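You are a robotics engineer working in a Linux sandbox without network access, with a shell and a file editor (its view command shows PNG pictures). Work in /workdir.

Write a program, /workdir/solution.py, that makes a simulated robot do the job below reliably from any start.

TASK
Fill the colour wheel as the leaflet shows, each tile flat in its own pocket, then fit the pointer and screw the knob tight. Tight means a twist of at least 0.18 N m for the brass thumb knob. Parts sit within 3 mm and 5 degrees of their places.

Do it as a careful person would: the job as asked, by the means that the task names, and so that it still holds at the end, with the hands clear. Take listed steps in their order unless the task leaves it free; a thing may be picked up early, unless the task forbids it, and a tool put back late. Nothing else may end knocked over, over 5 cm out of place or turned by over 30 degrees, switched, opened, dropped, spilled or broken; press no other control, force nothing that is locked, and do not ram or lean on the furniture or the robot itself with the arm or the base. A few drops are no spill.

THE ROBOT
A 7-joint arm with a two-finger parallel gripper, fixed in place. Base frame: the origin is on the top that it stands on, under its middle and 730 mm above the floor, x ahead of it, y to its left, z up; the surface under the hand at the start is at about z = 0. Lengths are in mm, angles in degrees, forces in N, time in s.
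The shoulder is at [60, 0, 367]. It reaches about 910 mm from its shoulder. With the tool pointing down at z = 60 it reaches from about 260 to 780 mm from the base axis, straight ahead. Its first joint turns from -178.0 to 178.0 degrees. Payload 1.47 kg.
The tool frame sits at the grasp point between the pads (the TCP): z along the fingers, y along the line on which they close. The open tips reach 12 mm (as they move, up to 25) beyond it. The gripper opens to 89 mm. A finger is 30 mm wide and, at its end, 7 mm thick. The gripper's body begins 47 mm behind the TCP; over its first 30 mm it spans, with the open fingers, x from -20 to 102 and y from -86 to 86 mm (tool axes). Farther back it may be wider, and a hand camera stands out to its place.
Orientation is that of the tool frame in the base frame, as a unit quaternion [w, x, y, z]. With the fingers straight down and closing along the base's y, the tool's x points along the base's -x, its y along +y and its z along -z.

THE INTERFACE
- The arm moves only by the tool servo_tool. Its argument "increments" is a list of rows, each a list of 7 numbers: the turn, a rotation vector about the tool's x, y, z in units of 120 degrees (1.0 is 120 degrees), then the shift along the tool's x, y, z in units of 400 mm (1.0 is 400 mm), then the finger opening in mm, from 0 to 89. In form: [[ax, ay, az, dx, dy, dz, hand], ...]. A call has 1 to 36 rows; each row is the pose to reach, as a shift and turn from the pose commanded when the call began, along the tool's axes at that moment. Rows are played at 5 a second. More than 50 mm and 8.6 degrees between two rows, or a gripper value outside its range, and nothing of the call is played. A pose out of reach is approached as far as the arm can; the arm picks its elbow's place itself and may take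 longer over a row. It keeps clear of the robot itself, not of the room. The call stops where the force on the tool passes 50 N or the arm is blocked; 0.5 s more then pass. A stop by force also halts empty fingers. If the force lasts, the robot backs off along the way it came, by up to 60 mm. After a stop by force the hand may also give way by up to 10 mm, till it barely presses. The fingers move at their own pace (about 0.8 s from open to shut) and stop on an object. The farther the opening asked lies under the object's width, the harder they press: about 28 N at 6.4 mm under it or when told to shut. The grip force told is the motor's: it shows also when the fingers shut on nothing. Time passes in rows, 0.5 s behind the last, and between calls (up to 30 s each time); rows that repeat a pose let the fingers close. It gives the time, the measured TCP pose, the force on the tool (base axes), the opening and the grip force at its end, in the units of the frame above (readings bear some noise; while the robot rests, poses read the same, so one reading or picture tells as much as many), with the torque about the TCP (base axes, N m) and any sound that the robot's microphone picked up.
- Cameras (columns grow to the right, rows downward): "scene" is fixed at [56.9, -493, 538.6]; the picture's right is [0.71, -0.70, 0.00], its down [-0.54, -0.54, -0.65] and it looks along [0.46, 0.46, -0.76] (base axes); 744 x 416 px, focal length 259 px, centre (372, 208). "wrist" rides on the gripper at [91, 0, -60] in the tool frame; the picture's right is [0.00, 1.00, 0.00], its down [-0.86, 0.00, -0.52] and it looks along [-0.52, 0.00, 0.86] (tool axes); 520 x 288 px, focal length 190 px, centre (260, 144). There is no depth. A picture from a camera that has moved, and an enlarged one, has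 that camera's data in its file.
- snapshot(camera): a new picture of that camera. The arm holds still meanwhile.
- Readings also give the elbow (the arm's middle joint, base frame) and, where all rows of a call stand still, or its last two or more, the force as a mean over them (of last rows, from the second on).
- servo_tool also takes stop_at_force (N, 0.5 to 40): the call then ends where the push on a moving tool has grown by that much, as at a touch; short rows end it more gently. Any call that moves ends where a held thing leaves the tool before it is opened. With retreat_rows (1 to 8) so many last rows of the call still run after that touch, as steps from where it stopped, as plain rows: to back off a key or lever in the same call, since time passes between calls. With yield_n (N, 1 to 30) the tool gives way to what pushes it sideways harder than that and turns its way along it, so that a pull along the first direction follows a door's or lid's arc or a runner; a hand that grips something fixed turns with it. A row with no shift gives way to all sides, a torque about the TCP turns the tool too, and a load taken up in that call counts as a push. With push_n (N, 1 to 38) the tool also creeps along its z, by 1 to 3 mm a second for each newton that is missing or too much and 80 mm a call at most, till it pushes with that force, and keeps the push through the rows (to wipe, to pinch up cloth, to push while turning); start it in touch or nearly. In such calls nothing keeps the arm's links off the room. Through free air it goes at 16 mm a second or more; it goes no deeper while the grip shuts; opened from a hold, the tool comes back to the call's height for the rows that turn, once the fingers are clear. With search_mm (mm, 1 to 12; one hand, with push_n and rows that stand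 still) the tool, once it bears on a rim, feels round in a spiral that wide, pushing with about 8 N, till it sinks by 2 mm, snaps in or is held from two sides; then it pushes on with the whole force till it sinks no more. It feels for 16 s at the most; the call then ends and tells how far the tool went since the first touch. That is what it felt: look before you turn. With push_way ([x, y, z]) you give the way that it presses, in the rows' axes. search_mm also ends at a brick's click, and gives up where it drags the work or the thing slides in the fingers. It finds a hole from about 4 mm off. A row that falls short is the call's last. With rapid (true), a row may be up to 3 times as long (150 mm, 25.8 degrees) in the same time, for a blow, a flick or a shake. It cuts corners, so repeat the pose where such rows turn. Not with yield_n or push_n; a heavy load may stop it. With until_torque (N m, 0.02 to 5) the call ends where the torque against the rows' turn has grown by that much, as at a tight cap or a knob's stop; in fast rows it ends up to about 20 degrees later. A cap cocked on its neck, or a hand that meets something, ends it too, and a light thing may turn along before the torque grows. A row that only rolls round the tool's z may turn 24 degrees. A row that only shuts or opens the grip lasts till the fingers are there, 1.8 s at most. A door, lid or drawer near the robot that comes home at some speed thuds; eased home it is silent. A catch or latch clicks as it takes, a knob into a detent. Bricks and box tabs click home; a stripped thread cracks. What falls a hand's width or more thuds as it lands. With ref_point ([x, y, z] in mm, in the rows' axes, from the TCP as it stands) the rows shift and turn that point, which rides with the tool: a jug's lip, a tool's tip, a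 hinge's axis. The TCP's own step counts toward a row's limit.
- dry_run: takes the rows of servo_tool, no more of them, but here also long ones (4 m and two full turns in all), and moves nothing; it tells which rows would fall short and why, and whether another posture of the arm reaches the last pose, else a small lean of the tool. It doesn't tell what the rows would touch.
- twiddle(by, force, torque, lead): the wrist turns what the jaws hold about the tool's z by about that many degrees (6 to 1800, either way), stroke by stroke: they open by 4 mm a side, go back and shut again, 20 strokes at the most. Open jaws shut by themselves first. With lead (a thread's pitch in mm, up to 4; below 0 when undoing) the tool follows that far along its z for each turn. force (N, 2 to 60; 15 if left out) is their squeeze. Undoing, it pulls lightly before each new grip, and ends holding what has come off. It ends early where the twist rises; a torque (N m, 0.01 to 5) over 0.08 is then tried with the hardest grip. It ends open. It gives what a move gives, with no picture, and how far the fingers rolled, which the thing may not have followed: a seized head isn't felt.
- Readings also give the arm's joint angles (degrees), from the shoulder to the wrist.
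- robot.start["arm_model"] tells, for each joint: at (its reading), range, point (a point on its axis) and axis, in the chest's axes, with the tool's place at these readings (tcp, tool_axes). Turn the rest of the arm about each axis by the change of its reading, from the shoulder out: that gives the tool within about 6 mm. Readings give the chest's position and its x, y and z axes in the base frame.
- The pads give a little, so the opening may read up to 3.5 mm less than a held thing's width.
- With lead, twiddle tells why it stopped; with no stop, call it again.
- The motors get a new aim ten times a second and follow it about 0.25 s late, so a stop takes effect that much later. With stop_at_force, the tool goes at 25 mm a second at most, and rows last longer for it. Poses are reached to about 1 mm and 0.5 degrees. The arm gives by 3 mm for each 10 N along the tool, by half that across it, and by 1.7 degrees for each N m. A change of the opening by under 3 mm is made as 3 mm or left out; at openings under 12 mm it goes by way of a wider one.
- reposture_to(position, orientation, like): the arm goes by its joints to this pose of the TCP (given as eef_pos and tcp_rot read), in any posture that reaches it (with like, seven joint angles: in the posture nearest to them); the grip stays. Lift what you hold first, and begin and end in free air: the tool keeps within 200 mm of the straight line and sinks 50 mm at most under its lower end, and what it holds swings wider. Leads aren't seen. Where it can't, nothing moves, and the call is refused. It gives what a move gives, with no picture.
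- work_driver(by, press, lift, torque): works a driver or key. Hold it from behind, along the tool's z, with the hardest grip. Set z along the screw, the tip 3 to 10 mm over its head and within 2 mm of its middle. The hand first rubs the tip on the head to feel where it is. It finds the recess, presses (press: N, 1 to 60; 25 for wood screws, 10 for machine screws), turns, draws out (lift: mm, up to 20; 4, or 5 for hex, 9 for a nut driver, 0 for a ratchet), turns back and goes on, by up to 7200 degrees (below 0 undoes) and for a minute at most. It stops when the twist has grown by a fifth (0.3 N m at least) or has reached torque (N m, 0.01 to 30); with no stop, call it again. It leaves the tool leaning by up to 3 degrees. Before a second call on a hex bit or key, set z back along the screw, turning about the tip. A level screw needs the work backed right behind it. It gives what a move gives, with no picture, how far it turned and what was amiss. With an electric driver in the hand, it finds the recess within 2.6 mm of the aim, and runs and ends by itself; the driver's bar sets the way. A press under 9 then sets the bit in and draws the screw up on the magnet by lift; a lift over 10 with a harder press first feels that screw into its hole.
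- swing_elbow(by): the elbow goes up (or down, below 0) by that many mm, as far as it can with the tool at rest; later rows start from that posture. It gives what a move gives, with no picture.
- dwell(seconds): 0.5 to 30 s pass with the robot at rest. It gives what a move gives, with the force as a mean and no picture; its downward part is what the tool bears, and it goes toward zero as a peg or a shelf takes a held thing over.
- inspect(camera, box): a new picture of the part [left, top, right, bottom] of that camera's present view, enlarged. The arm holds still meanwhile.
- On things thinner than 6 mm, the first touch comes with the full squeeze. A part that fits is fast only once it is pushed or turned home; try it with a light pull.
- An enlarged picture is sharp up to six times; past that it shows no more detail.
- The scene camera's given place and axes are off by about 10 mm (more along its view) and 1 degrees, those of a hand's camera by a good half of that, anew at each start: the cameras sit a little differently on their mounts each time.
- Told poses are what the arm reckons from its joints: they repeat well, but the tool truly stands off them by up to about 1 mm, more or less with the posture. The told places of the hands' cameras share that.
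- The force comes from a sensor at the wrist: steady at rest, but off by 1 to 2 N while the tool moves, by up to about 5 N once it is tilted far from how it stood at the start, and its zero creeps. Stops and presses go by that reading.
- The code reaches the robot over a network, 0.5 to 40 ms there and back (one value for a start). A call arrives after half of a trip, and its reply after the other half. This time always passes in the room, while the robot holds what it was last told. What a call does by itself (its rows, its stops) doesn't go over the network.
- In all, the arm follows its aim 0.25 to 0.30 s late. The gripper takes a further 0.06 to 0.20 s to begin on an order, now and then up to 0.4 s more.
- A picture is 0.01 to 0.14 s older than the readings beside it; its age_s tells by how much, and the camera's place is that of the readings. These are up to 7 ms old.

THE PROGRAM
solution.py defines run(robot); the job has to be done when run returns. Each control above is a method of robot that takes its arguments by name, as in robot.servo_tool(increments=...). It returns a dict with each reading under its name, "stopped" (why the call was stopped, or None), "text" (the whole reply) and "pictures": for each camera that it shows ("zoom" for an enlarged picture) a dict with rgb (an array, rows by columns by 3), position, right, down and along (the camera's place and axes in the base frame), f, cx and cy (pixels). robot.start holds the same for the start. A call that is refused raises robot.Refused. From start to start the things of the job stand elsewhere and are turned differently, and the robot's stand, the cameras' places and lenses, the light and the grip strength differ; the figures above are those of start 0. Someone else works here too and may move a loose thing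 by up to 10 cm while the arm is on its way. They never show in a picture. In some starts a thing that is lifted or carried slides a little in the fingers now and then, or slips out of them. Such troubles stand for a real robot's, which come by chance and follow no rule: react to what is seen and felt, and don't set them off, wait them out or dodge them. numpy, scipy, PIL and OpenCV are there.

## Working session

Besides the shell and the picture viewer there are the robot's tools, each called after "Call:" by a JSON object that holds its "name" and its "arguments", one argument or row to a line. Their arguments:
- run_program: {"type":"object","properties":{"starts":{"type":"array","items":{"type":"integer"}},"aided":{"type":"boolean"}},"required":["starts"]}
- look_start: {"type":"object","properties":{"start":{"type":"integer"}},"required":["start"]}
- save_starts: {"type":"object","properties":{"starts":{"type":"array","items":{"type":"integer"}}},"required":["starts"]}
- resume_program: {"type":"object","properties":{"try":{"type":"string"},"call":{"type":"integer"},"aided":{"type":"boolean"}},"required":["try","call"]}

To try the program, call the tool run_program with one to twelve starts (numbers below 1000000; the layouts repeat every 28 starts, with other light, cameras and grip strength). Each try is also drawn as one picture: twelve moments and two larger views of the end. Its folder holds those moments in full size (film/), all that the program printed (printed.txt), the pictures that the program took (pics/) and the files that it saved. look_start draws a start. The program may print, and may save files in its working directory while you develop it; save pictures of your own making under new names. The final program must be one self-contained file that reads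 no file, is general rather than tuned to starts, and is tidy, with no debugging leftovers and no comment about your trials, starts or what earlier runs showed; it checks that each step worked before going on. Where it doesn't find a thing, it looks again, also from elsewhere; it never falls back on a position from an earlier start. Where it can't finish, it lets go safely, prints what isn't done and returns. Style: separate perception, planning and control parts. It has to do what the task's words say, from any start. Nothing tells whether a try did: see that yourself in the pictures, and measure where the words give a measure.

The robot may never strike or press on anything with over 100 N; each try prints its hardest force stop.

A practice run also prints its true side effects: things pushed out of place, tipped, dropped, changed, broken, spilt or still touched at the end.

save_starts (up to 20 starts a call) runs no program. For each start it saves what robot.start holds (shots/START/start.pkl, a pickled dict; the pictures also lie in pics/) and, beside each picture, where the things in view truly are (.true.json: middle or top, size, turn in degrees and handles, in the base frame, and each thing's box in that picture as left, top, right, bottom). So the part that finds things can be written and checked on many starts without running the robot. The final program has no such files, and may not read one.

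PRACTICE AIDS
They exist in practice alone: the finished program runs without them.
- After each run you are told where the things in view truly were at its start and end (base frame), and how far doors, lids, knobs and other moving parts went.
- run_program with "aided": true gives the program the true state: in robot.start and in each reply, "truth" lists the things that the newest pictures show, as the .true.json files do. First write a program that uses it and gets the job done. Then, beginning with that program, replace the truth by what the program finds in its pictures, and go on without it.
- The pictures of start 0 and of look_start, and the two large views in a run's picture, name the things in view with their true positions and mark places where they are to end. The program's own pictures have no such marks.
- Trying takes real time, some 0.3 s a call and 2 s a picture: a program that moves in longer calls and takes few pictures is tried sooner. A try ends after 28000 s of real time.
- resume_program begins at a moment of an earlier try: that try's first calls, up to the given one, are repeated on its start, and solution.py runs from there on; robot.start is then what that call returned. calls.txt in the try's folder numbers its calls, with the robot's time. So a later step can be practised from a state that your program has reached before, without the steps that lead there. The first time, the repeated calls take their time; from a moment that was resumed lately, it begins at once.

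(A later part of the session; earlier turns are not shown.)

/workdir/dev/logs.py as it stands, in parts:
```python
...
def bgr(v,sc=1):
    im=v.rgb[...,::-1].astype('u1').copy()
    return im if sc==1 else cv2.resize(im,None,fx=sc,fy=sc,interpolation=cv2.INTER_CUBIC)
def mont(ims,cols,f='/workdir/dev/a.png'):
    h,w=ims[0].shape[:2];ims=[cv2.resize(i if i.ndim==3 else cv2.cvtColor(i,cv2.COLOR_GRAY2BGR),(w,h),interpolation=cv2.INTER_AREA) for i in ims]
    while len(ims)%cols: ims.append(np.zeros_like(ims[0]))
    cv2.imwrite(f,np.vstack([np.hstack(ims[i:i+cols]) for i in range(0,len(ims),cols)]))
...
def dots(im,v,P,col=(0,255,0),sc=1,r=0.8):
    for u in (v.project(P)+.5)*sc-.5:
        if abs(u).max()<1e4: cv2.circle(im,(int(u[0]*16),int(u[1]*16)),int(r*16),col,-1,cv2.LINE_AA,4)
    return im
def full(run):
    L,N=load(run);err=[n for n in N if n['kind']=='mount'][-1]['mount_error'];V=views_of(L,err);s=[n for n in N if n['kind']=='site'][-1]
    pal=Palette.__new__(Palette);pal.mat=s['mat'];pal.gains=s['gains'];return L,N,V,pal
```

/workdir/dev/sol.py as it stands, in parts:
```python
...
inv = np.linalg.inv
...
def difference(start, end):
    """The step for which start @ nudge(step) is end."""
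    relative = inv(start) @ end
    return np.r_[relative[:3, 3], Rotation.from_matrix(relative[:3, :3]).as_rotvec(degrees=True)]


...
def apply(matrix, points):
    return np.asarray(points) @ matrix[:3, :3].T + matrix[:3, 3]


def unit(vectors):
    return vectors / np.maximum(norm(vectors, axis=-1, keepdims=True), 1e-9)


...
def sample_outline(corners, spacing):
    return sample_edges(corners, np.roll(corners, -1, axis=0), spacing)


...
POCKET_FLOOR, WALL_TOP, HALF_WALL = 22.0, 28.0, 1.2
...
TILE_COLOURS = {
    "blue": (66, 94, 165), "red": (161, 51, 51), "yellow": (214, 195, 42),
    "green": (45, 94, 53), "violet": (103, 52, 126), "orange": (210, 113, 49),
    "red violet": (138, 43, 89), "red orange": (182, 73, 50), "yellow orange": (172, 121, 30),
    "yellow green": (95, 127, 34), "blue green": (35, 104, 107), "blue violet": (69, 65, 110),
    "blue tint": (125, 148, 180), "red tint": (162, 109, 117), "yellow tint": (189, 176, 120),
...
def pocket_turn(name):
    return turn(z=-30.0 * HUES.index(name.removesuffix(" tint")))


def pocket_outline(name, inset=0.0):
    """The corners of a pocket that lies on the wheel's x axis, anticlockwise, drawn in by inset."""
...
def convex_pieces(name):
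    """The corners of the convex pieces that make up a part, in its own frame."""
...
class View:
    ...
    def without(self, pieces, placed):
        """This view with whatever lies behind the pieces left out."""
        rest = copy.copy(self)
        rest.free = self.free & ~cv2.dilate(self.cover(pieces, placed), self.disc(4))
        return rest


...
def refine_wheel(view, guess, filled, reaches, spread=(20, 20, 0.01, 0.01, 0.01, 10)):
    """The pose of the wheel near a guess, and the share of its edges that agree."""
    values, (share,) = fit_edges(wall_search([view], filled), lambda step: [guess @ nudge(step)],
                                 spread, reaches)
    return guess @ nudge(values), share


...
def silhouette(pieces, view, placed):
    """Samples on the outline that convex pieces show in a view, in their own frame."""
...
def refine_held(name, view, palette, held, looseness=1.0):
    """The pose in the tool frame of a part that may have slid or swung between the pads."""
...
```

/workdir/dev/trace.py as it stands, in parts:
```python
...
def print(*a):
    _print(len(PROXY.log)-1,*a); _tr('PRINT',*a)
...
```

Call:
{"name": "run_program", "arguments": {
  "starts": [3,8,15,11]
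}}

```text
start 3: the program ran to its end; ended at 750 s after 637 calls; force stops 0; side effects: none; picture: runs/016_start3/film.png
truly, at the start (base frame, mm): colour wheel base middle [310.0, 255.0, 51.0], turned -90.0 degrees; yellow tile middle [117.0, 301.0, 20.0], turned -152.0 degrees; yellow orange tile middle [390.0, -28.0, 25.0], turned -65.0 degrees; orange tile middle [105.0, 525.0, 13.0], turned 36.0 degrees; red orange tile middle [355.0, 640.0, 25.0], turned -90.0 degrees; red tile middle [271.0, 450.0, 25.0], turned -88.0 degrees; red violet tile middle [271.0, 62.0, 25.0], turned -76.0 degrees; violet tile middle [214.0, 681.0, 25.0], turned 99.0 degrees; blue violet tile middle [393.0, 718.0, 19.0], turned -173.0 degrees; blue tile middle [271.0, 590.0, 25.0], turned -107.0 degrees; blue green tile middle [432.0, -196.0, 21.0], turned 8.0 degrees; green tile middle [188.0, -131.0, 25.0], turned -99.0 degrees; yellow green tile middle [283.0, -164.0, 25.0], turned -66.0 degrees; yellow tint tile middle [477.0, -24.0, 25.0], turned -73.0 degrees; orange tint tile middle [350.0, 450.0, 25.0], turned -103.0 degrees; red tint tile middle [184.0, -35.0, 25.0], turned -90.0 degrees
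truly, at the end (base frame, mm): colour wheel base middle [310.0, 255.0, 51.0], turned -90.0 degrees; yellow tile middle [415.0, 256.0, 50.0], turned -90.0 degrees; yellow orange tile middle [390.0, -28.0, 25.0], turned -65.0 degrees; orange tile middle [105.0, 525.0, 13.0], turned 36.0 degrees; red orange tile middle [355.0, 640.0, 25.0], turned -90.0 degrees; red tile middle [271.0, 450.0, 25.0], turned -88.0 degrees; red violet tile middle [271.0, 62.0, 25.0], turned -76.0 degrees; violet tile middle [214.0, 681.0, 25.0], turned 99.0 degrees; blue violet tile middle [393.0, 722.0, 13.0], turned -177.0 degrees; blue tile middle [272.0, 590.0, 25.0], turned -107.0 degrees; green tile middle [188.0, -131.0, 25.0], turned -99.0 degrees; yellow tint tile middle [477.0, -24.0, 25.0], turned -73.0 degrees; orange tint tile middle [350.0, 450.0, 25.0], turned -103.0 degrees; red tint tile middle [184.0, -35.0, 25.0], turned -90.0 degrees; violet tint tile middle [350.0, 545.0, 25.0], turned -91.0 degrees; blue tint tile middle [183.0, 61.0, 25.0], turned -78.0 degrees
70 no entry
111 no entry
152 no entry
193 no entry
234 no entry
275 no entry
316 no entry
357 no entry
398 no entry
439 no entry
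480 no entry
556 the green tint does not sit right
637 ABORT by watchdog
637 calls 638 real 779 cpu 31

start 8: the program ran to its end; ended at 783 s after 469 calls; force stops 0; side effects: none; picture: runs/016_start8/film.png
truly, at the start (base frame, mm): colour wheel base middle [358.0, -78.0, 51.0], turned -135.0 degrees; yellow tile middle [556.0, 308.0, 25.0], turned -137.0 degrees; yellow orange tile middle [145.0, -311.0, 25.0], turned -105.0 degrees; orange tile middle [464.0, 329.0, 13.0], turned -101.0 degrees; red orange tile middle [717.0, 239.0, 13.0], turned 137.0 degrees; red tile middle [468.0, 87.0, 25.0], turned -134.0 degrees; red violet tile middle [193.0, -187.0, 25.0], turned -121.0 degrees; violet tile middle [370.0, 194.0, 22.0], turned -150.0 degrees; blue violet tile middle [615.0, 228.0, 25.0], turned 131.0 degrees; blue tile middle [537.0, 155.0, 25.0], turned -121.0 degrees; blue green tile middle [14.0, -369.0, 22.0], turned 134.0 degrees; green tile middle [-2.0, -264.0, 25.0], turned -145.0 degrees; yellow green tile middle [105.0, -426.0, 25.0], turned 94.0 degrees; yellow tint tile middle [243.0, -436.0, 25.0], turned -24.0 degrees; orange tint tile middle [524.0, 30.0, 25.0], turned -148.0 degrees; red tint tile middle [63.0, -193.0, 25.0], turned -135.0 degrees
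truly, at the end (base frame, mm): colour wheel base middle [356.0, -78.0, 51.0], turned -135.0 degrees; yellow orange tile middle [145.0, -311.0, 25.0], turned -105.0 degrees; red orange tile middle [717.0, 239.0, 13.0], turned 137.0 degrees; red tile middle [258.0, -104.0, 47.0], turned 105.0 degrees; red violet tile middle [193.0, -187.0, 25.0], turned -121.0 degrees; violet tile middle [369.0, 196.0, 21.0], turned -148.0 degrees; blue tile middle [383.0, 21.0, 47.0], turned -16.0 degrees; blue green tile middle [13.0, -370.0, 21.0], turned 133.0 degrees; green tile middle [455.0, -52.0, 47.0], turned -76.0 degrees; yellow green tile middle [454.0, -104.0, 47.0], turned -105.0 degrees; yellow tint tile middle [243.0, -436.0, 25.0], turned -24.0 degrees; orange tint tile middle [524.0, 30.0, 25.0], turned -148.0 degrees; red tint tile middle [310.0, -89.0, 47.0], turned 105.0 degrees; violet tint tile middle [608.0, 108.0, 25.0], turned 64.0 degrees; blue tint tile middle [368.0, -32.0, 47.0], turned -15.0 degrees; green tint tile middle [248.0, -244.0, 25.0], turned -132.0 degrees
89 REFUSED reposture_to it found no way there; nothing moved
240 no entry
281 no entry
336 the red tint does not sit right
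407 the pointer did not show from the side
469 ABORT by watchdog
469 calls 470 real 754 cpu 49

start 15: the program ran to its end; ended at 779 s after 621 calls; force stops 0; side effects: none; picture: runs/016_start15/film.png
truly, at the start (base frame, mm): colour wheel base middle [435.0, -4.0, 51.0], turned -135.0 degrees; yellow tile middle [482.0, 222.0, 25.0], turned -55.0 degrees; yellow orange tile middle [295.0, -336.0, 25.0], turned -171.0 degrees; orange tile middle [566.0, 425.0, 13.0], turned 76.0 degrees; red orange tile middle [699.0, 201.0, 25.0], turned 33.0 degrees; red tile middle [545.0, 162.0, 25.0], turned -134.0 degrees; red violet tile middle [239.0, -259.0, 25.0], turned -178.0 degrees; violet tile middle [361.0, 212.0, 18.0], turned 88.0 degrees; blue violet tile middle [680.0, 297.0, 25.0], turned -132.0 degrees; blue tile middle [613.0, 230.0, 25.0], turned -121.0 degrees; blue green tile middle [139.0, -349.0, 21.0], turned -156.0 degrees; yellow green tile middle [204.0, -409.0, 21.0], turned -39.0 degrees; yellow tint tile middle [199.0, -178.0, 25.0], turned -148.0 degrees; orange tint tile middle [628.0, 123.0, 25.0], turned -112.0 degrees; red tint tile middle [301.0, 150.0, 13.0], turned 98.0 degrees; violet tint tile middle [793.0, 326.0, 13.0], turned 123.0 degrees
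truly, at the end (base frame, mm): colour wheel base middle [435.0, -3.0, 51.0], turned -135.0 degrees; yellow tile middle [507.0, -75.0, 47.0], turned -135.0 degrees; orange tile middle [566.0, 425.0, 13.0], turned 76.0 degrees; red orange tile middle [363.0, -75.0, 47.0], turned 136.0 degrees; red tile middle [545.0, 162.0, 25.0], turned -134.0 degrees; red violet tile middle [239.0, -259.0, 25.0], turned -178.0 degrees; violet tile middle [363.0, 69.0, 47.0], turned 44.0 degrees; blue violet tile middle [680.0, 297.0, 25.0], turned -132.0 degrees; blue tile middle [613.0, 230.0, 25.0], turned -121.0 degrees; blue green tile middle [138.0, -351.0, 21.0], turned -155.0 degrees; yellow tint tile middle [199.0, -178.0, 25.0], turned -148.0 degrees; orange tint tile middle [628.0, 123.0, 25.0], turned -112.0 degrees; red tint tile middle [301.0, 150.0, 13.0], turned 98.0 degrees; violet tint tile middle [793.0, 326.0, 13.0], turned 123.0 degrees; blue tint tile middle [208.0, -52.0, 25.0], turned -123.0 degrees; green tint tile middle [326.0, -170.0, 25.0], turned -131.0 degrees
36 REFUSED reposture_to it found no way there; nothing moved
153 no entry
194 no entry
235 no entry
276 no entry
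313 the red orange does not sit right
361 no entry
402 no entry
444 no entry
485 no entry
526 no entry
567 no entry
608 no entry
621 ABORT by watchdog
621 calls 622 real 793 cpu 24

start 11: the program ran to its end; ended at 729 s after 651 calls; force stops 0; side effects: none; picture: runs/016_start11/film.png
truly, at the start (base frame, mm): colour wheel base middle [310.0, 155.0, 51.0], turned -90.0 degrees; yellow tile middle [88.0, 322.0, 13.0], turned 110.0 degrees; yellow orange tile middle [450.0, -74.0, 25.0], turned -137.0 degrees; orange tile middle [189.0, 437.0, 25.0], turned 21.0 degrees; red orange tile middle [279.0, 636.0, 13.0], turned -67.0 degrees; red tile middle [419.0, 601.0, 23.0], turned 16.0 degrees; red violet tile middle [271.0, -38.0, 25.0], turned -76.0 degrees; violet tile middle [96.0, 498.0, 13.0], turned 139.0 degrees; blue violet tile middle [297.0, 539.0, 25.0], turned -11.0 degrees; blue tile middle [273.0, 456.0, 25.0], turned 67.0 degrees; blue green tile middle [355.0, -166.0, 25.0], turned -30.0 degrees; green tile middle [188.0, -231.0, 25.0], turned -99.0 degrees; yellow green tile middle [500.0, -174.0, 20.0], turned 128.0 degrees; yellow tint tile middle [266.0, -135.0, 25.0], turned -103.0 degrees; orange tint tile middle [350.0, 350.0, 25.0], turned -103.0 degrees; red tint tile middle [184.0, -135.0, 25.0], turned -90.0 degrees
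truly, at the end (base frame, mm): colour wheel base middle [311.0, 155.0, 51.0], turned -90.0 degrees; yellow tile middle [88.0, 322.0, 13.0], turned 110.0 degrees; yellow orange tile middle [450.0, -74.0, 25.0], turned -137.0 degrees; orange tile middle [189.0, 437.0, 25.0], turned 21.0 degrees; red orange tile middle [279.0, 636.0, 13.0], turned -67.0 degrees; red tile middle [418.0, 605.0, 21.0], turned 13.0 degrees; red violet tile middle [222.0, 103.0, 47.0], turned 121.0 degrees; violet tile middle [96.0, 498.0, 13.0], turned 139.0 degrees; blue violet tile middle [297.0, 539.0, 25.0], turned -11.0 degrees; blue tile middle [273.0, 456.0, 25.0], turned 67.0 degrees; blue green tile middle [355.0, -166.0, 25.0], turned -30.0 degrees; green tile middle [188.0, -231.0, 25.0], turned -99.0 degrees; yellow green tile middle [502.0, -174.0, 20.0], turned 129.0 degrees; yellow tint tile middle [267.0, -135.0, 25.0], turned -103.0 degrees; orange tint tile middle [350.0, 350.0, 25.0], turned -103.0 degrees; red tint tile middle [184.0, -135.0, 25.0], turned -90.0 degrees
106 no entry
147 no entry
188 no entry
229 no entry
270 no entry
312 no entry
353 no entry
394 no entry
435 no entry
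476 no entry
517 no entry
558 no entry
599 no entry
640 no entry
651 ABORT by watchdog
651 calls 652 real 760 cpu 33
```

```bash
cd /workdir && sed -n 4,60p runs/016_start3/trace.txt | cut -c1-170; echo; sed -n 4,70p runs/016_start8/trace.txt | cut -c1-170
```

```text
22 t38 survey {'blue': 0.7, 'red': 0.9, 'yellow': 1.5, 'green': 1.8, 'violet': 1.5, 'orange': 0.9, 'red violet': 1.9, 'red orange': 1.1, 'yellow orange': 1.4, 'yellow gre
26 t48 measure yellow 2 [118.26 307.27   7.11] yaw -63.70 tilt 16.89 0.90
26 t48  grip yellow pitch 15.00 [ 81. 311.  45. -84.  -2.  -1.] [ 37. 432.  73.  23.  -6.  14.]
28 t53  pre [-0.02 -0.43 -0.13 -0.15 -0.06 -0.24] 0.93
32 t61  held 1 [-0.68 -1.69  0.47 -0.05  0.03  0.49] 0.97
32 t61  wheel [ 0.34  0.1   0.02 -0.04  0.04  0.04] 0.90
35 t64  held 1 [ 0.21  0.46 -0.12 -0.36  0.21 -0.59] 0.93
35 t64  wheel [ 0.13  0.36  0.    0.02 -0.05 -0.  ] 0.76
36 t65  lined [-0.1   0.78  9.2   0.08  0.19  0.04] 13.70
41 t69   tap nominal [0. 0.] -> [ 0.1  -0.12  5.8   0.08  0.19  0.04] True
43 t71    press [-1.  -0.4  3.2] [ 0. 40. 20.] contact [-10.95   2.92]
44 t72    press [-0.9 -0.6  3.3] [40. 40. 10.] contact [-10.58  15.14]
49 t76   tap nominal [ 0.67 -0.44] -> [ 1.22 -0.2   5.7  -0.04 -0.29  0.04] True
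51 t78    press [-0.4 -0.2  2.6] [-110.   40.  -20.] contact [-12.93 -39.49]
52 t79    press [-0.3  0.   2.5] [-140.   60.  -20.] contact [-21.55 -53.18]
55 t83   tap nominal [0.99 0.29] -> [0.43 0.34 5.71 0.02 0.28 0.03] True
57 t85    press [-0.4 -0.2  2.8] [-40.  70. -20.] contact [-22.85 -10.97]
58 t86    press [-0.2 -0.4  2.9] [-10.  70. -20.] contact [-21.99  -0.03]
61 t90   tap nominal [1.77 0.46] -> [ 2.09  0.69  5.9  -0.21 -0.26 -0.05] True
63 t92    press [-1.  -0.4  2.9] [-50. -40.   0.] contact [ 17.24 -13.42]
64 t93    press [-1.1 -0.3  2.8] [-70. -70.  10.] contact [ 28.45 -21.08]
67 t97   tap nominal [1.17 0.99] -> [ 0.63  1.14  5.58  0.45 -0.01 -0.02] True
69 t99    press [-0.5  0.1  3.1] [-100.  -10.    0.] contact [  5.37 -28.44]
70 t100    press [-0.6  0.2  2.9] [-100.  -50.    0.] contact [ 19.49 -30.56]
70 t100 PRINT no entry
73 t103  held 1 [-0.09 -0.88  0.22  0.05 -0.03  0.01] 0.97
73 t103  wheel [ 0.03 -0.23 -0.18 -0.03  0.03 -0.01] 0.89
76 t105  held 1 [ 0.19  0.47 -0.08 -0.15  0.09 -0.27] 0.89
76 t105  wheel [ 0.   -0.01  0.57 -0.01 -0.03 -0.06] 0.74
77 t106  lined [-0.66 -0.58  8.71 -0.15  0.26 -0.2 ] 13.70
82 t110   tap nominal [0. 0.] -> [ 0.49 -0.64  4.91 -0.38 -0.27 -0.23] True
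84 t112    press [-0.5 -0.1  2.6] [-150.  -10.   20.] contact [  5.72 -54.73]
85 t113    press [-0.6 -0.4  2.3] [-110.  -30.   10.] contact [ 14.9  -44.86]
90 t118   tap nominal [-0.12  0.79] -> [ 0.05  1.15  4.79  0.21 -0.02  0.33] True
92 t120    press [ 1.  -0.1  2.8] [ 0. 30.  0.] contact [-9.92  5.04]
93 t120    press [ 0.7 -0.1  2.9] [ 0. 40.  0.] contact [-13.2    5.13]
96 t125   tap nominal [0.64 0.53] -> [ 0.17  0.15  4.82 -0.25  0.2  -0.19] True
98 t127    press [-0.9 -1.2  2.5] [70. 40.  0.] contact [-14.45  31.53]
99 t128    press [-0.7 -1.1  2.3] [ 70.  70. -10.] contact [-28.88  34.04]
102 t132   tap nominal [ 1.12 -0.11] -> [ 1.36  0.95  5.08  0.2  -0.05  0.07] True
104 t134    press [-0.7  0.8  3.4] [-70. -60.  20.] contact [ 20.07 -17.01]
105 t135    press [-0.5  0.7  3.3] [-70. -30.  10.] contact [ 11.61 -17.75]
108 t140   tap nominal [0.64 0.53] -> [ 0.39 -0.09  4.59  0.14  0.05  0.06] True
110 t141    press [-0.3 -0.3  3.1] [-10.  90.   0.] contact [-27.23  -0.11]
111 t142    press [-0.4  0.   3. ] [-40.  60.  10.] contact [-18.19 -10.21]
111 t142 PRINT no entry
114 t146  held 1 [-0.39 -0.7   0.28  0.19 -0.11  0.44] 0.92
114 t146  wheel [-0.03 -0.27 -0.2  -0.04  0.05  0.04] 0.88
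117 t148  held 1 [ 0.2   0.51 -0.05 -0.15  0.09 -0.66] 0.96
117 t148  wheel [ 0.07  0.34  0.28 -0.01 -0.03  0.03] 0.72
118 t149  lined [-0.3   0.34  9.06 -0.4   0.11 -0.14] 13.70
123 t153   tap nominal [0. 0.] -> [ 0.35 -0.17  5.22  0.17  0.03 -0.23] True
125 t155    press [-0.9 -0.4  2.5] [-30.  20.  10.] contact [-6.05 -8.84]
126 t156    press [-0.9 -0.4  2.6] [-10.  10.  10.] contact [-1.9  -0.59]
131 t160   tap nominal [0.66 0.45] -> [ 0.52  0.96  5.24 -0.21  0.12  0.36] True
133 t162    press [-1.4 -0.3  2.6] [-50. -80.  20.] contact [ 32.82 -14.57]
134 t163    press [-1.4 -0.2  2.7] [-40. -90.  20.] contact [ 35.38 -10.15]

13 t19  straighten [ -2.8 -15.2   3.5 167.4 -23.8  22.4  75.5]
16 t23 mount [-3.61 -0.03  0.22 -0.16 -0.38 -0.31] [0.94 1.   0.92 0.97 0.93]
24 t41  straighten [-78.7 -16.8  -1.1 137.2 -13.6  62.5 106.8]
29 t52  straighten [ 29.7 -37.9   1.6 165.3  -6.1  62.6  44.7]
38 t70  straighten [-48.6   2.4 -18.2 133.9 -14.4  37.   46.5]
41 t75  straighten [-108.3  -21.8   -0.7  157.9  -16.1   37.7   50.1]
42 t75 survey {'blue': 0.9, 'red': 0.6, 'yellow': 1.2, 'green': 1.8, 'violet': 2.8, 'orange': 1.5, 'red violet': 1.6, 'red orange': 0.8, 'yellow orange': 2.0, 'yellow gre
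44 t84  straighten [ 17.6  15.6   0.3 143.4   0.    8.9  15.2]
47 t88 measure blue 2 [529.85 159.54  12.79] yaw -31.41 tilt 0.46 0.94
47 t88  grip blue pitch 0.00 [ 19. 496.  49. -20.  -0.   0.] [  3. 322.  70. 102.   0.  -0.]
49 t92  pre [-0.29 -0.02 -0.31 -0.05 -0.12 -0.06] 0.99
53 t101  held 1 [ 0.4   0.23 -0.11 -0.07  0.12 -0.9 ] 0.89
53 t101  wheel [ 0.18 -0.12 -0.13 -0.05 -0.02 -0.  ] 0.92
56 t103  held 1 [ 0.51  0.04 -0.01  0.05 -0.09  0.06] 0.98
56 t103  wheel [-0.42  0.05  0.12 -0.05  0.09 -0.04] 0.86
57 t104  lined [ 0.2  -0.04  8.53 -0.16 -0.07 -0.1 ] 13.60
62 t110   tap nominal [0. 0.] -> [-0.25 -0.65  0.02  0.12  0.31  0.32] True
67 t114   tap test [2.2 0. ] -> [ 1.85  0.18  5.83  0.07 -0.41 -0.16] True
69 t116    press [-0.2 -2.8  3. ] [20.  0. 20.] contact [6.94 1.74]
70 t117    press [-0.2 -3.1  2.6] [50. 20. 20.] contact [17.06 12.45]
75 t122   tap again [0. 0.] -> [ 0.2  -0.49  2.62 -0.14  0.29 -0.17] True
79 t125  wheel [-0.07  0.07  0.2  -0.01  0.1  -0.04] 0.86
79 t125  seated blue [-0.65  0.26  0.11 -0.42 -0.21 -0.23] 0.98
83 t134 measure red 2 [462.48  92.28  12.63] yaw -43.78 tilt 1.36 0.93
83 t134  grip red pitch 15.00 [ 13. 414.  52.  73. -14.   4.] [-27. 230.  73.  -9.   2.  15.]
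85 t139  pre [ 0.71 -0.21 -0.31 -0.15  0.32  0.05] 0.96
89 t148 PRINT REFUSED reposture_to it found no way there; nothing moved
89 t148  straighten [  93.    24.4 -114.6  162.2   32.5   49.4  -17.5]
90 t148  held 1 [ 0.37  0.31  0.02 -0.07 -0.06 -0.34] 0.95
90 t148  wheel [0.86 0.14 0.06 0.02 0.01 0.02] 0.94
93 t151  held 1 [-0.24  0.31 -0.09 -0.27 -0.23  0.11] 0.86
93 t151  wheel [0.05 0.07 0.35 0.05 0.04 0.04] 0.86
94 t152  lined [-0.37  0.73  9.14 -0.15 -0.33  0.05] 13.60
99 t158   tap nominal [0. 0.] -> [-0.47  0.35  0.01  0.03  0.38  0.03] True
104 t162   tap test [0.  2.2] -> [ 0.6   1.62  4.34 -0.15 -0.33  0.05] True
106 t164    press [-0.1  2.   3.6] [20. 50. 10.] contact [10.13 -6.08]
107 t165    press [-0.1  2.   3.3] [30. 30. 10.] contact [ 4.56 -8.36]
112 t171   tap again [0. 0.] -> [-0.69  0.67 -0.18  0.13 -0.1   0.05] True
116 t174  wheel [-0.15  0.29  0.01  0.03  0.07  0.01] 0.93
116 t174  seated red [ 0.55 -0.9  -0.32 -0.17  0.43 -0.11] 0.98
118 t182  straighten [-88.4  -8.1  -1.9 167.9 -27.7  25.9  99.1]
121 t188 measure green 2 [  -6.5  -258.18   12.48] yaw -54.66 tilt 1.46 0.94
121 t188  grip green pitch 0.00 [-104.  267.   48.   20.   -0.   -0.] [ -8. 393.  70.  -7.  -0.   0.]
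123 t192  pre [-0.82  0.2  -0.14  0.12 -0.1   0.1 ] 0.98
127 t204  straighten [ -7.8   7.3   0.  144.9  -0.4  28.    7.7]
128 t204  held 1 [-0.59  0.12  0.07  0.06  0.11 -0.37] 0.98
128 t204  wheel [-0.11 -0.41  0.28 -0.13  0.02  0.05] 0.91
131 t206  held 1 [ 0.76 -0.54  0.08 -0.06 -0.11 -0.19] 0.83
131 t206  wheel [ 0.11 -0.07  0.51 -0.11 -0.04 -0.1 ] 0.84
132 t207  lined [ 0.45 -0.21  8.82 -0.06 -0.14 -0.1 ] 13.60
137 t212   tap nominal [0. 0.] -> [-0.19  0.08 -1.18 -0.06 -0.14 -0.1 ] False
142 t218   tap test [-2.2  0. ] -> [-1.16 -0.17 -0.18 -0.02 -0.04  0.13] True
147 t224   tap again [0. 0.] -> [-0.61  0.21 -1.48  0.02  0.07  0.13] False
151 t227  wheel [-0.02 -0.23  0.37 -0.11 -0.02  0.08] 0.89
151 t227  seated green [-0.37  0.24  0.17  0.69 -0.01 -0.35] 0.99
153 t233  straighten [-83.6   6.7  -0.9 157.4   0.4   4.   -0.8]
156 t236 measure yellow green 2 [ 112.04 -424.85   12.19] yaw -176.08 tilt 0.71 0.98
156 t236  grip yellow green pitch 0.00 [-83. 428.  48.  -3.  -0.   0.] [-15. 403.  70.  90.  -0.  -0.]
158 t240  pre [ 0.58 -0.33  0.1  -0.34  0.03 -0.05] 0.98
163 t252  straighten [-14.7   8.6  -0.1 142.9  -0.1  28.8 -89.6]
164 t252  held 1 [ 0.35  0.7  -0.09 -0.16 -0.   -0.18] 0.91
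164 t252  wheel [-0.58  0.23 -0.16 -0.03  0.02 -0.07] 0.92
167 t255  held 1 [-0.03 -0.   -0.14 -0.3  -0.    0.13] 0.96
167 t255  wheel [-0.16 -0.01  0.52  0.04  0.02  0.02] 0.83
168 t256  lined [ 0.59  0.23  9.14 -0.16 -0.12 -0.03] 13.60
173 t262   tap nominal [0. 0.] -> [ 0.23 -0.38 -0.56 -0.18  0.04 -0.03] True
178 t266   tap test [-0.  -2.2] -> [ 0.11 -0.83  3.16  0.64 -0.01 -0.03] True
```

```bash
cd /workdir/dev && cat > t20.py <<'E'
from logs import *
L,N,V,pal=full(sys.argv[1]); ims=[]
P={n['call']:n for n in N if n['kind']=='pic'}
print([(c,n['tag'],n['name'],n['h']) for c,n in P.items() if n['h']==80][:40])
for c in map(int,sys.argv[2:]):
    n=P[c];v=V[c];im=bgr(v)
    at=v.tool@n['held'];pcs=convex_pieces(n['name'])
    raw=im.copy()
    dots(im,v,apply(at,silhouette(pcs,v,at)[0]),(0,0,255),r=1)
    dots(im,v,apply(n['wheel'],sample_outline(apply(pocket_turn(n['name']),pocket_outline(n['name'])+(0,0,WALL_TOP)),1.5)[0]),(255,0,0),r=1)
    ims+=[raw,im]
if ims: print(ims[0].shape); mont(ims,2)
E
python t20.py 016_start3 38 46 45
```

```text
[(38, 'hover', 'yellow', 80), (46, 'wall', 'yellow', 80), (79, 'hover', 'yellow', 80), (87, 'wall', 'yellow', 80), (120, 'hover', 'yellow', 80), (128, 'wall', 'yellow', 80), (161, 'hover', 'yellow', 80), (169, 'wall', 'yellow', 80), (202, 'hover', 'yellow', 80), (210, 'wall', 'yellow', 80), (243, 'hover', 'yellow', 80), (251, 'wall', 'yellow', 80), (284, 'hover', 'yellow', 80), (292, 'wall', 'yellow', 80), (325, 'hover', 'yellow', 80), (333, 'wall', 'yellow', 80), (366, 'hover', 'yellow', 80), (374, 'wall', 'yellow', 80), (407, 'hover', 'yellow', 80), (415, 'wall', 'yellow', 80), (448, 'hover', 'yellow', 80), (456, 'wall', 'yellow', 80), (489, 'hover', 'yellow', 80), (497, 'wall', 'yellow', 80), (514, 'in', 'yellow', 80), (522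, 'test', 'yellow', 80), (572, 'hover', 'pointer', 80), (584, 'on', 'pointer', 80), (588, 'in', 'pointer', 80)]
(288, 520, 3)
```

View /workdir/dev/a.png

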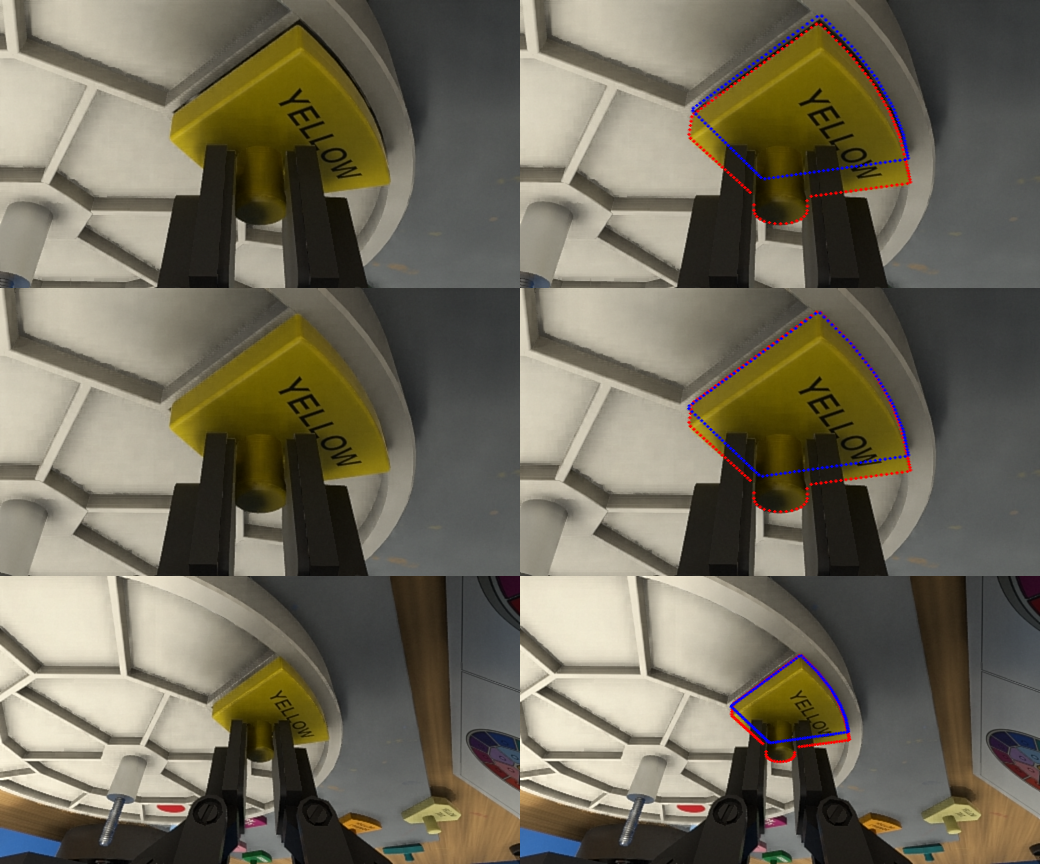

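```bash
cd /workdir/dev && cat > t21.py <<'E'
from logs import *
L,N,V,pal=full(sys.argv[1]); ims=[]
P={n['call']:n for n in N if n['kind']=='pic'}
sc=3
for c in map(int,sys.argv[2:]):
    n=P[c];v=V[c];im=bgr(v,sc)
    im=(255*(im/255.)**0.7).astype('u1')
    at=v.tool@n['held'];pcs=convex_pieces(n['name'])
    raw=im.copy()
    dots(im,v,apply(at,silhouette(pcs,v,at)[0]),(0,0,255),sc,r=1.3)
    for nm in TILE_COLOURS: dots(im,v,apply(n['wheel'],sample_outline(apply(pocket_turn(nm),pocket_outline(nm)+(0,0,WALL_TOP)),1.5)[0]),(255,0,0),sc,r=1.3)
    ims+=[im[:,130*sc:430*sc]]
mont(ims,2)
E
python t21.py 016_start3 38 46
```

```text
(no output)
```

View /workdir/dev/a.png

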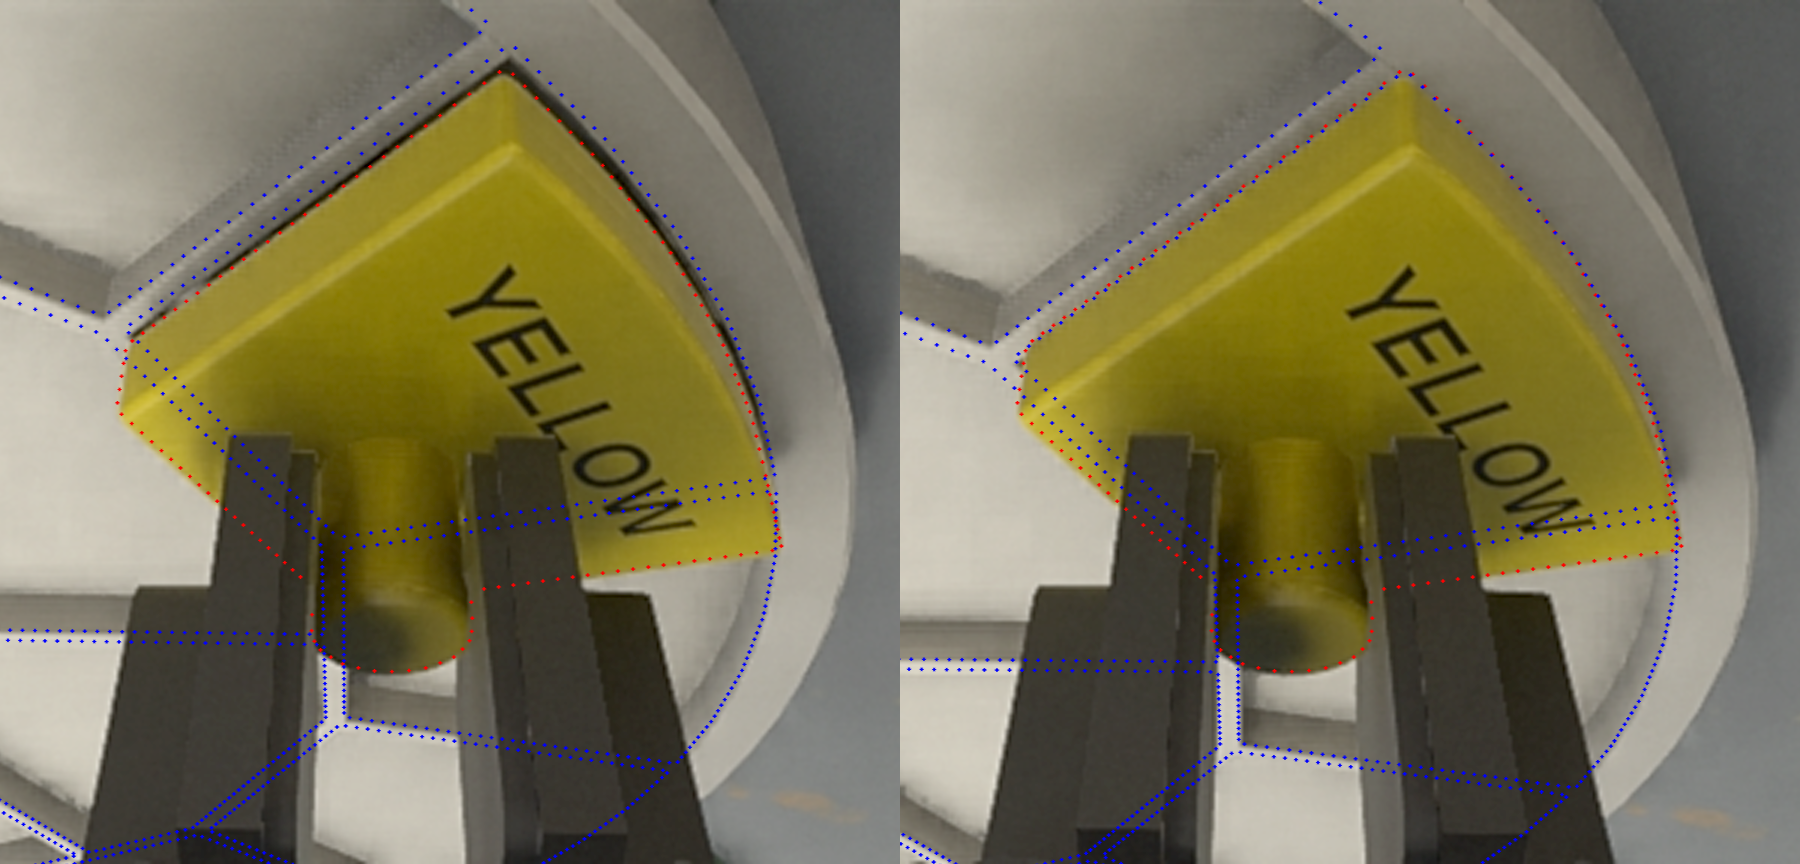

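```bash
cd /workdir/dev && cat > t22.py <<'E'
from logs import *
for run in sys.argv[1:]:
    L,N,V,pal=full(run)
    for n in N:
        if n['kind']!='pic' or n['name'] in('pointer','knob'): continue
        v=V[n['call']]
        seat=n['wheel']@n['seat']
        try: held,sh=refine_held(n['name'],v,pal,n['held'])
        except Setback: continue
        vv=v.without(convex_pieces(n['name']),v.tool@held)
        w,ws=refine_wheel(vv,n['wheel'],n['fitted'],(3,2,1.2),(5,5,1,.2,.2,3))
        d0=difference(seat,v.tool@n['held']);d1=difference(w@n['seat'],v.tool@held)
        R=(inv(seat)@v.tool)[:2,:2];cam=unit(apply(inv(seat),v.eye)[:2]);ax=np.array([cam,[-cam[1],cam[0]]])
        print(n['call'],n['name'][:8],n['tag'],n['h'],'old',ax@d0[:2],round(d0[2],1),'new',ax@d1[:2],d1[2:],'held',np.round(ax@difference(n['held'],held)[:2],2),round(sh,2),'wheel',ax@difference(seat,w@n['seat'])[:2],round(difference(seat,w@n['seat'])[2],2),round(ws,2))
E
python t22.py 016_start3 | sed -n '1,12p;47,60p'; echo;  python t22.py 016_start8 | head -40
```

```text
37 yellow hover 150 old [1.48 0.51] 8.7 new [1.65 0.7 ] [ 8.5  -0.01  0.42  0.01] held [-0.11  0.02] 0.96 wheel [-0.29 -0.17] 0.26 0.74
38 yellow hover 80 old [1.48 0.51] 8.7 new [1.56 0.53] [ 8.63  0.09  0.22 -0.14] held [-0.08 -0.08] 0.96 wheel [-0.17 -0.09] 0.17 0.74
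45 yellow wall 150 old [ 1.29 -0.1 ] 5.1 new [1.08 0.13] [ 5.01  0.3  -0.15  0.13] held [-0.41  0.1 ] 0.97 wheel [-0.2  -0.12] 0.14 0.75
46 yellow wall 80 old [ 1.29 -0.11] 5.1 new [ 1.15 -0.05] [ 5.2   0.34 -0.36  0.02] held [-0.23 -0.02] 0.93 wheel [-0.1  -0.07] 0.0 0.8
78 yellow hover 150 old [0.14 0.43] 8.2 new [0.11 0.4 ] [ 8.41 -0.17  0.41 -0.38] held [0.02 0.05] 0.92 wheel [0.05 0.07] -0.2 0.74
79 yellow hover 80 old [0.14 0.43] 8.2 new [0.14 0.28] [ 8.52  0.08  0.13 -0.39] held [ 0.09 -0.05] 0.9 wheel [0.08 0.12] -0.26 0.72
86 yellow wall 150 old [ 1.22 -0.98] 4.4 new [ 0.63 -0.88] [ 4.75 -0.4  -0.19 -0.32] held [-0.39  0.05] 0.96 wheel [ 0.21 -0.04] -0.21 0.77
87 yellow wall 80 old [ 1.22 -0.98] 4.4 new [ 0.78 -1.06] [ 4.9  -0.13 -0.52 -0.33] held [-0.14 -0.05] 0.91 wheel [0.3  0.04] -0.32 0.81
119 yellow hover 150 old [1.35 0.47] 8.7 new [1.31 0.6 ] [ 8.82 -0.23  0.28 -0.33] held [0.02 0.04] 0.96 wheel [ 0.05 -0.09] -0.03 0.73
120 yellow hover 80 old [1.35 0.48] 8.7 new [1.22 0.42] [ 8.94 -0.06  0.01 -0.46] held [ 0.12 -0.03] 0.93 wheel [0.23 0.04] -0.12 0.71
127 yellow wall 150 old [1.07 0.07] 4.6 new [0.94 0.04] [ 4.63  0.52  0.07 -0.21] held [-0.17  0.08] 0.99 wheel [-0.04  0.11] 0.11 0.76
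128 yellow wall 80 old [1.07 0.07] 4.6 new [ 1.02 -0.15] [ 4.86  0.61 -0.18 -0.43] held [-0.06  0.01] 0.92 wheel [-0.03  0.24] -0.05 0.75
496 yellow wall 150 old [ 0.79 -0.07] 4.4 new [ 0.13 -0.03] [ 4.58 -0.2   0.08 -0.17] held [-0.54  0.04] 0.96 wheel [0.11 0.01] -0.07 0.81
497 yellow wall 80 old [ 0.79 -0.07] 4.4 new [ 0.34 -0.21] [ 4.78  0.04 -0.19 -0.39] held [-0.27 -0.03] 0.93 wheel [0.16 0.12] -0.25 0.88
513 yellow in 150 old [-0.86  0.18] -0.9 new [-4.18 -0.44] [ 0.15  0.31 -0.1   0.42] held [-3.49 -0.56] 0.78 wheel [-0.17  0.05] -0.18 0.76
514 yellow in 80 old [-0.86  0.18] -0.9 new [-3.88 -0.62] [ 0.03  0.04 -0.08 -0.43] held [-2.99 -0.68] 0.78 wheel [0.02 0.12] -0.22 0.84
521 yellow test 150 old [ 1.3  -1.32] 4.9 new [ 0.83 -1.17] [ 4.99 -0.29  0.12 -0.12] held [-0.51  0.12] 0.96 wheel [-0.05 -0.03] -0.08 0.82
522 yellow test 80 old [ 1.3  -1.33] 4.9 new [ 0.97 -1.35] [ 5.22 -0.07 -0.13 -0.39] held [-0.25  0.03] 0.9 wheel [0.06 0.06] -0.22 0.83

58 blue hover 150 old [0.15 0.74] 9.1 new [0.4  0.79] [ 9.02 -0.11 -0.24 -0.14] held [ 0.11 -0.02] 0.94 wheel [-0.15 -0.07] 0.12 0.86
59 blue hover 80 old [0.15 0.75] 9.1 new [0.08 0.79] [ 8.73 -0.17 -0.05 -0.08] held [-0.21  0.07] 1.0 wheel [-0.14  0.03] 0.39 0.91
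63 blue in 150 old [-0.46  0.17] 0.4 new [-2.69  0.89] [0.22 0.18 0.1  0.91] held [-2.24  0.55] 0.89 wheel [-0.02 -0.18] 0.14 0.9
64 blue in 80 old [-0.46  0.17] 0.4 new [-2.21  0.61] [0.02 0.22 0.06 1.03] held [-1.69  0.34] 0.89 wheel [ 0.05 -0.1 ] 0.32 0.93
71 blue test 150 old [1.81 0.05] 6.2 new [0.92 0.61] [ 5.92  0.04 -0.28  0.57] held [-1.    0.31] 0.94 wheel [-0.11 -0.25] 0.23 0.87
72 blue test 80 old [1.81 0.05] 6.2 new [1.11 0.44] [ 5.76  0.08 -0.29  0.66] held [-0.74  0.25] 0.99 wheel [-0.04 -0.15] 0.45 0.9
95 red hover 150 old [-0.18  0.07] 9.4 new [-0.21  0.12] [ 9.59 -0.53 -0.64 -0.21] held [-0.03  0.04] 0.84 wheel [ 0.01 -0.01] -0.12 0.86
96 red hover 80 old [-0.18  0.08] 9.4 new [-0.54  0.05] [ 9.59 -0.34 -0.49 -0.11] held [-0.23  0.04] 0.99 wheel [0.12 0.07] -0.08 0.92
100 red in 150 old [-0.3   0.16] 0.3 new [-4.24  0.17] [ 1.41 -0.04  0.28  0.65] held [-3.99  0.1 ] 0.58 wheel [-0.06  0.09] -0.06 0.85
101 red in 80 old [-0.33  0.04] 0.3 new [-4.15  0.1 ] [1.17 0.01 0.38 0.12] held [-3.61  0.16] 0.62 wheel [0.2  0.09] 0.07 0.87
108 red test 150 old [-0.43 -0.84] 3.9 new [-1.05 -0.52] [ 4.51 -0.32 -0.43 -0.44] held [-0.84  0.58] 0.9 wheel [-0.21  0.26] -0.32 0.86
109 red test 80 old [-0.43 -0.84] 3.9 new [-1.42 -0.84] [ 4.21 -0.2  -0.22 -0.81] held [-0.63  0.34] 0.94 wheel [0.35 0.34] -0.11 0.87
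133 green hover 150 old [-0.75  0.12] 8.9 new [-0.6  0. ] [ 9.28 -0.07 -0.2  -0.06] held [0.12 0.06] 0.83 wheel [-0.03  0.17] -0.29 0.85
134 green hover 80 old [-0.75  0.12] 8.9 new [-0.67  0.21] [ 9.19 -0.15 -0.22 -0.12] held [-0.04  0.08] 0.83 wheel [-0.11 -0.  ] -0.19 0.88
138 green in 150 old [-1.25  0.24] -0.9 new [-3.38 -0.27] [-0.7  -0.18 -0.33 -0.42] held [-1.99 -0.33] 0.89 wheel [0.14 0.18] -0.08 0.88
139 green in 80 old [-1.34  0.22] -0.9 new [-3.34 -0.01] [-1.14 -0.15 -0.27 -0.79] held [-1.74 -0.08] 0.95 wheel [0.25 0.15] 0.3 0.8
143 green test 150 old [-2.34 -0.16] 0.1 new [-2.87 -0.32] [ 0.6  -0.04 -0.25 -0.46] held [-0.44  0.14] 0.86 wheel [0.08 0.3 ] -0.39 0.83
144 green test 80 old [-2.34 -0.15] 0.1 new [-2.48 -0.3 ] [ 0.2  -0.05 -0.21 -0.67] held [0.01 0.24] 0.86 wheel [0.14 0.38] 0.05 0.86
169 yellow g hover 150 old [-0.03  0.68] 9.5 new [-0.14  0.57] [ 9.41 -0.41 -0.03  0.  ] held [-0.17 -0.03] 0.95 wheel [-0.06  0.08] -0.03 0.84
170 yellow g hover 80 old [-0.03  0.68] 9.6 new [0.27 0.56] [ 9.69 -0.28  0.03  0.04] held [-0.09 -0.  ] 0.96 wheel [-0.4   0.12] -0.14 0.89
174 yellow g in 150 old [-0.55  0.49] -0.4 new [-4.07  0.53] [-0.07 -0.08 -0.04 -0.89] held [-3.66 -0.12] 0.81 wheel [-0.14 -0.15] -0.26 0.8
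175 yellow g in 80 old [-0.55  0.49] -0.4 new [-3.59  0.33] [-0.26 -0.08  0.03 -0.5 ] held [-2.88 -0.15] 0.88 wheel [0.16 0.01] -0.03 0.94
182 yellow g test 150 old [-1.56  0.85] 3.0 new [-1.76  0.92] [ 3.08  0.47 -0.04 -0.34] held [-0.38  0.01] 0.96 wheel [-0.17 -0.05] -0.2 0.82
183 yellow g test 80 old [-1.56  0.85] 2.9 new [-1.68  0.74] [ 2.99  0.55  0.   -0.33] held [-0.03  0.02] 0.96 wheel [0.1  0.13] -0.09 0.9
207 blue tin hover 150 old [-0.25 -0.39] 9.5 new [-0.48 -0.42] [ 9.78 -0.25  0.02 -0.02] held [-0.01 -0.15] 0.92 wheel [ 0.22 -0.12] -0.17 0.86
208 blue tin hover 80 old [-0.25 -0.39] 9.6 new [-0.72 -0.57] [ 9.79 -0.37  0.29 -0.12] held [-0.31 -0.12] 0.97 wheel [0.16 0.06] -0.13 0.78
215 blue tin wall 150 old [ 0.17 -0.01] 3.8 new [-0.93 -0.12] [ 3.84 -0.08 -0.62 -0.05] held [-0.77  0.13] 0.73 wheel [0.33 0.23] 0.1 0.87
216 blue tin wall 80 old [ 0.17 -0.01] 3.8 new [-1.05 -0.37] [ 3.9  -0.06 -0.82 -0.45] held [-0.77  0.1 ] 0.91 wheel [0.45 0.44] 0.09 0.78
248 blue tin hover 150 old [-0.63  0.04] 8.9 new [-0.55 -0.27] [ 8.95  0.25 -0.16 -0.67] held [-0.08 -0.07] 0.83 wheel [-0.16  0.24] 0.01 0.84
249 blue tin hover 80 old [-0.53  0.02] 8.9 new [-0.71 -0.47] [ 8.96  0.1   0.14 -0.81] held [-0.3 -0.1] 0.95 wheel [-0.13  0.4 ] -0.05 0.83
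256 blue tin wall 150 old [-1.37 -0.54] 5.2 new [-3.04 -0.64] [ 5.15  0.18 -0.33 -1.22] held [-1.54 -0.15] 0.69 wheel [ 0.13 -0.04] -0.02 0.87
257 blue tin wall 80 old [-1.37 -0.54] 5.2 new [-3.02 -0.63] [ 5.25  0.3  -0.37 -0.9 ] held [-1.6  -0.13] 0.8 wheel [ 0.06 -0.02] -0.11 0.82
289 blue tin hover 150 old [-0.66 -0.02] 9.7 new [-0.53  0.21] [ 9.82 -0.09 -0.43 -0.15] held [-0.    0.12] 0.8 wheel [-0.13 -0.12] -0.05 0.82
290 blue tin hover 80 old [-0.69 -0.13] 9.7 new [-0.82 -0.02] [ 9.75 -0.2  -0.2  -0.14] held [-0.23  0.08] 0.99 wheel [-0.09 -0.04] -0.06 0.89
297 blue tin wall 150 old [-0.38 -0.24] 5.0 new [-0.56 -0.18] [ 5.1   0.03 -0.81 -0.21] held [-0.19 -0.1 ] 0.89 wheel [-0.01 -0.17] 0.09 0.89
298 blue tin wall 80 old [-0.38 -0.24] 5.0 new [-1.09 -0.37] [ 4.9   0.03 -0.82 -0.01] held [-0.47  0.03] 0.93 wheel [0.24 0.14] 0.24 0.71
320 blue tin in 150 old [ 0.11 -0.1 ] 0.8 new [-1.6  -0.51] [ 0.41 -0.21  0.52  0.6 ] held [-1.6 -0.3] 0.93 wheel [0.11 0.11] 0.18 0.88
321 blue tin in 80 old [ 0.11 -0.09] 0.8 new [-1.6  -0.51] [ 0.24 -0.09  0.55  0.2 ] held [-1.29 -0.03] 0.99 wheel [0.42 0.39] 0.38 0.8
328 blue tin test 150 old [-1.88 -1.48] 7.1 new [-1.41 -1.37] [ 7.13  0.32 -0.11 -0.57] held [ 0.17 -0.09] 0.89 wheel [-0.3 -0.2] 0.1 0.83
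329 blue tin test 80 old [-1.88 -1.48] 7.1 new [-1.7  -1.55] [ 6.94  0.18  0.2  -0.49] held [ 0.05 -0.04] 0.99 wheel [-0.13  0.02] 0.22 0.9
```

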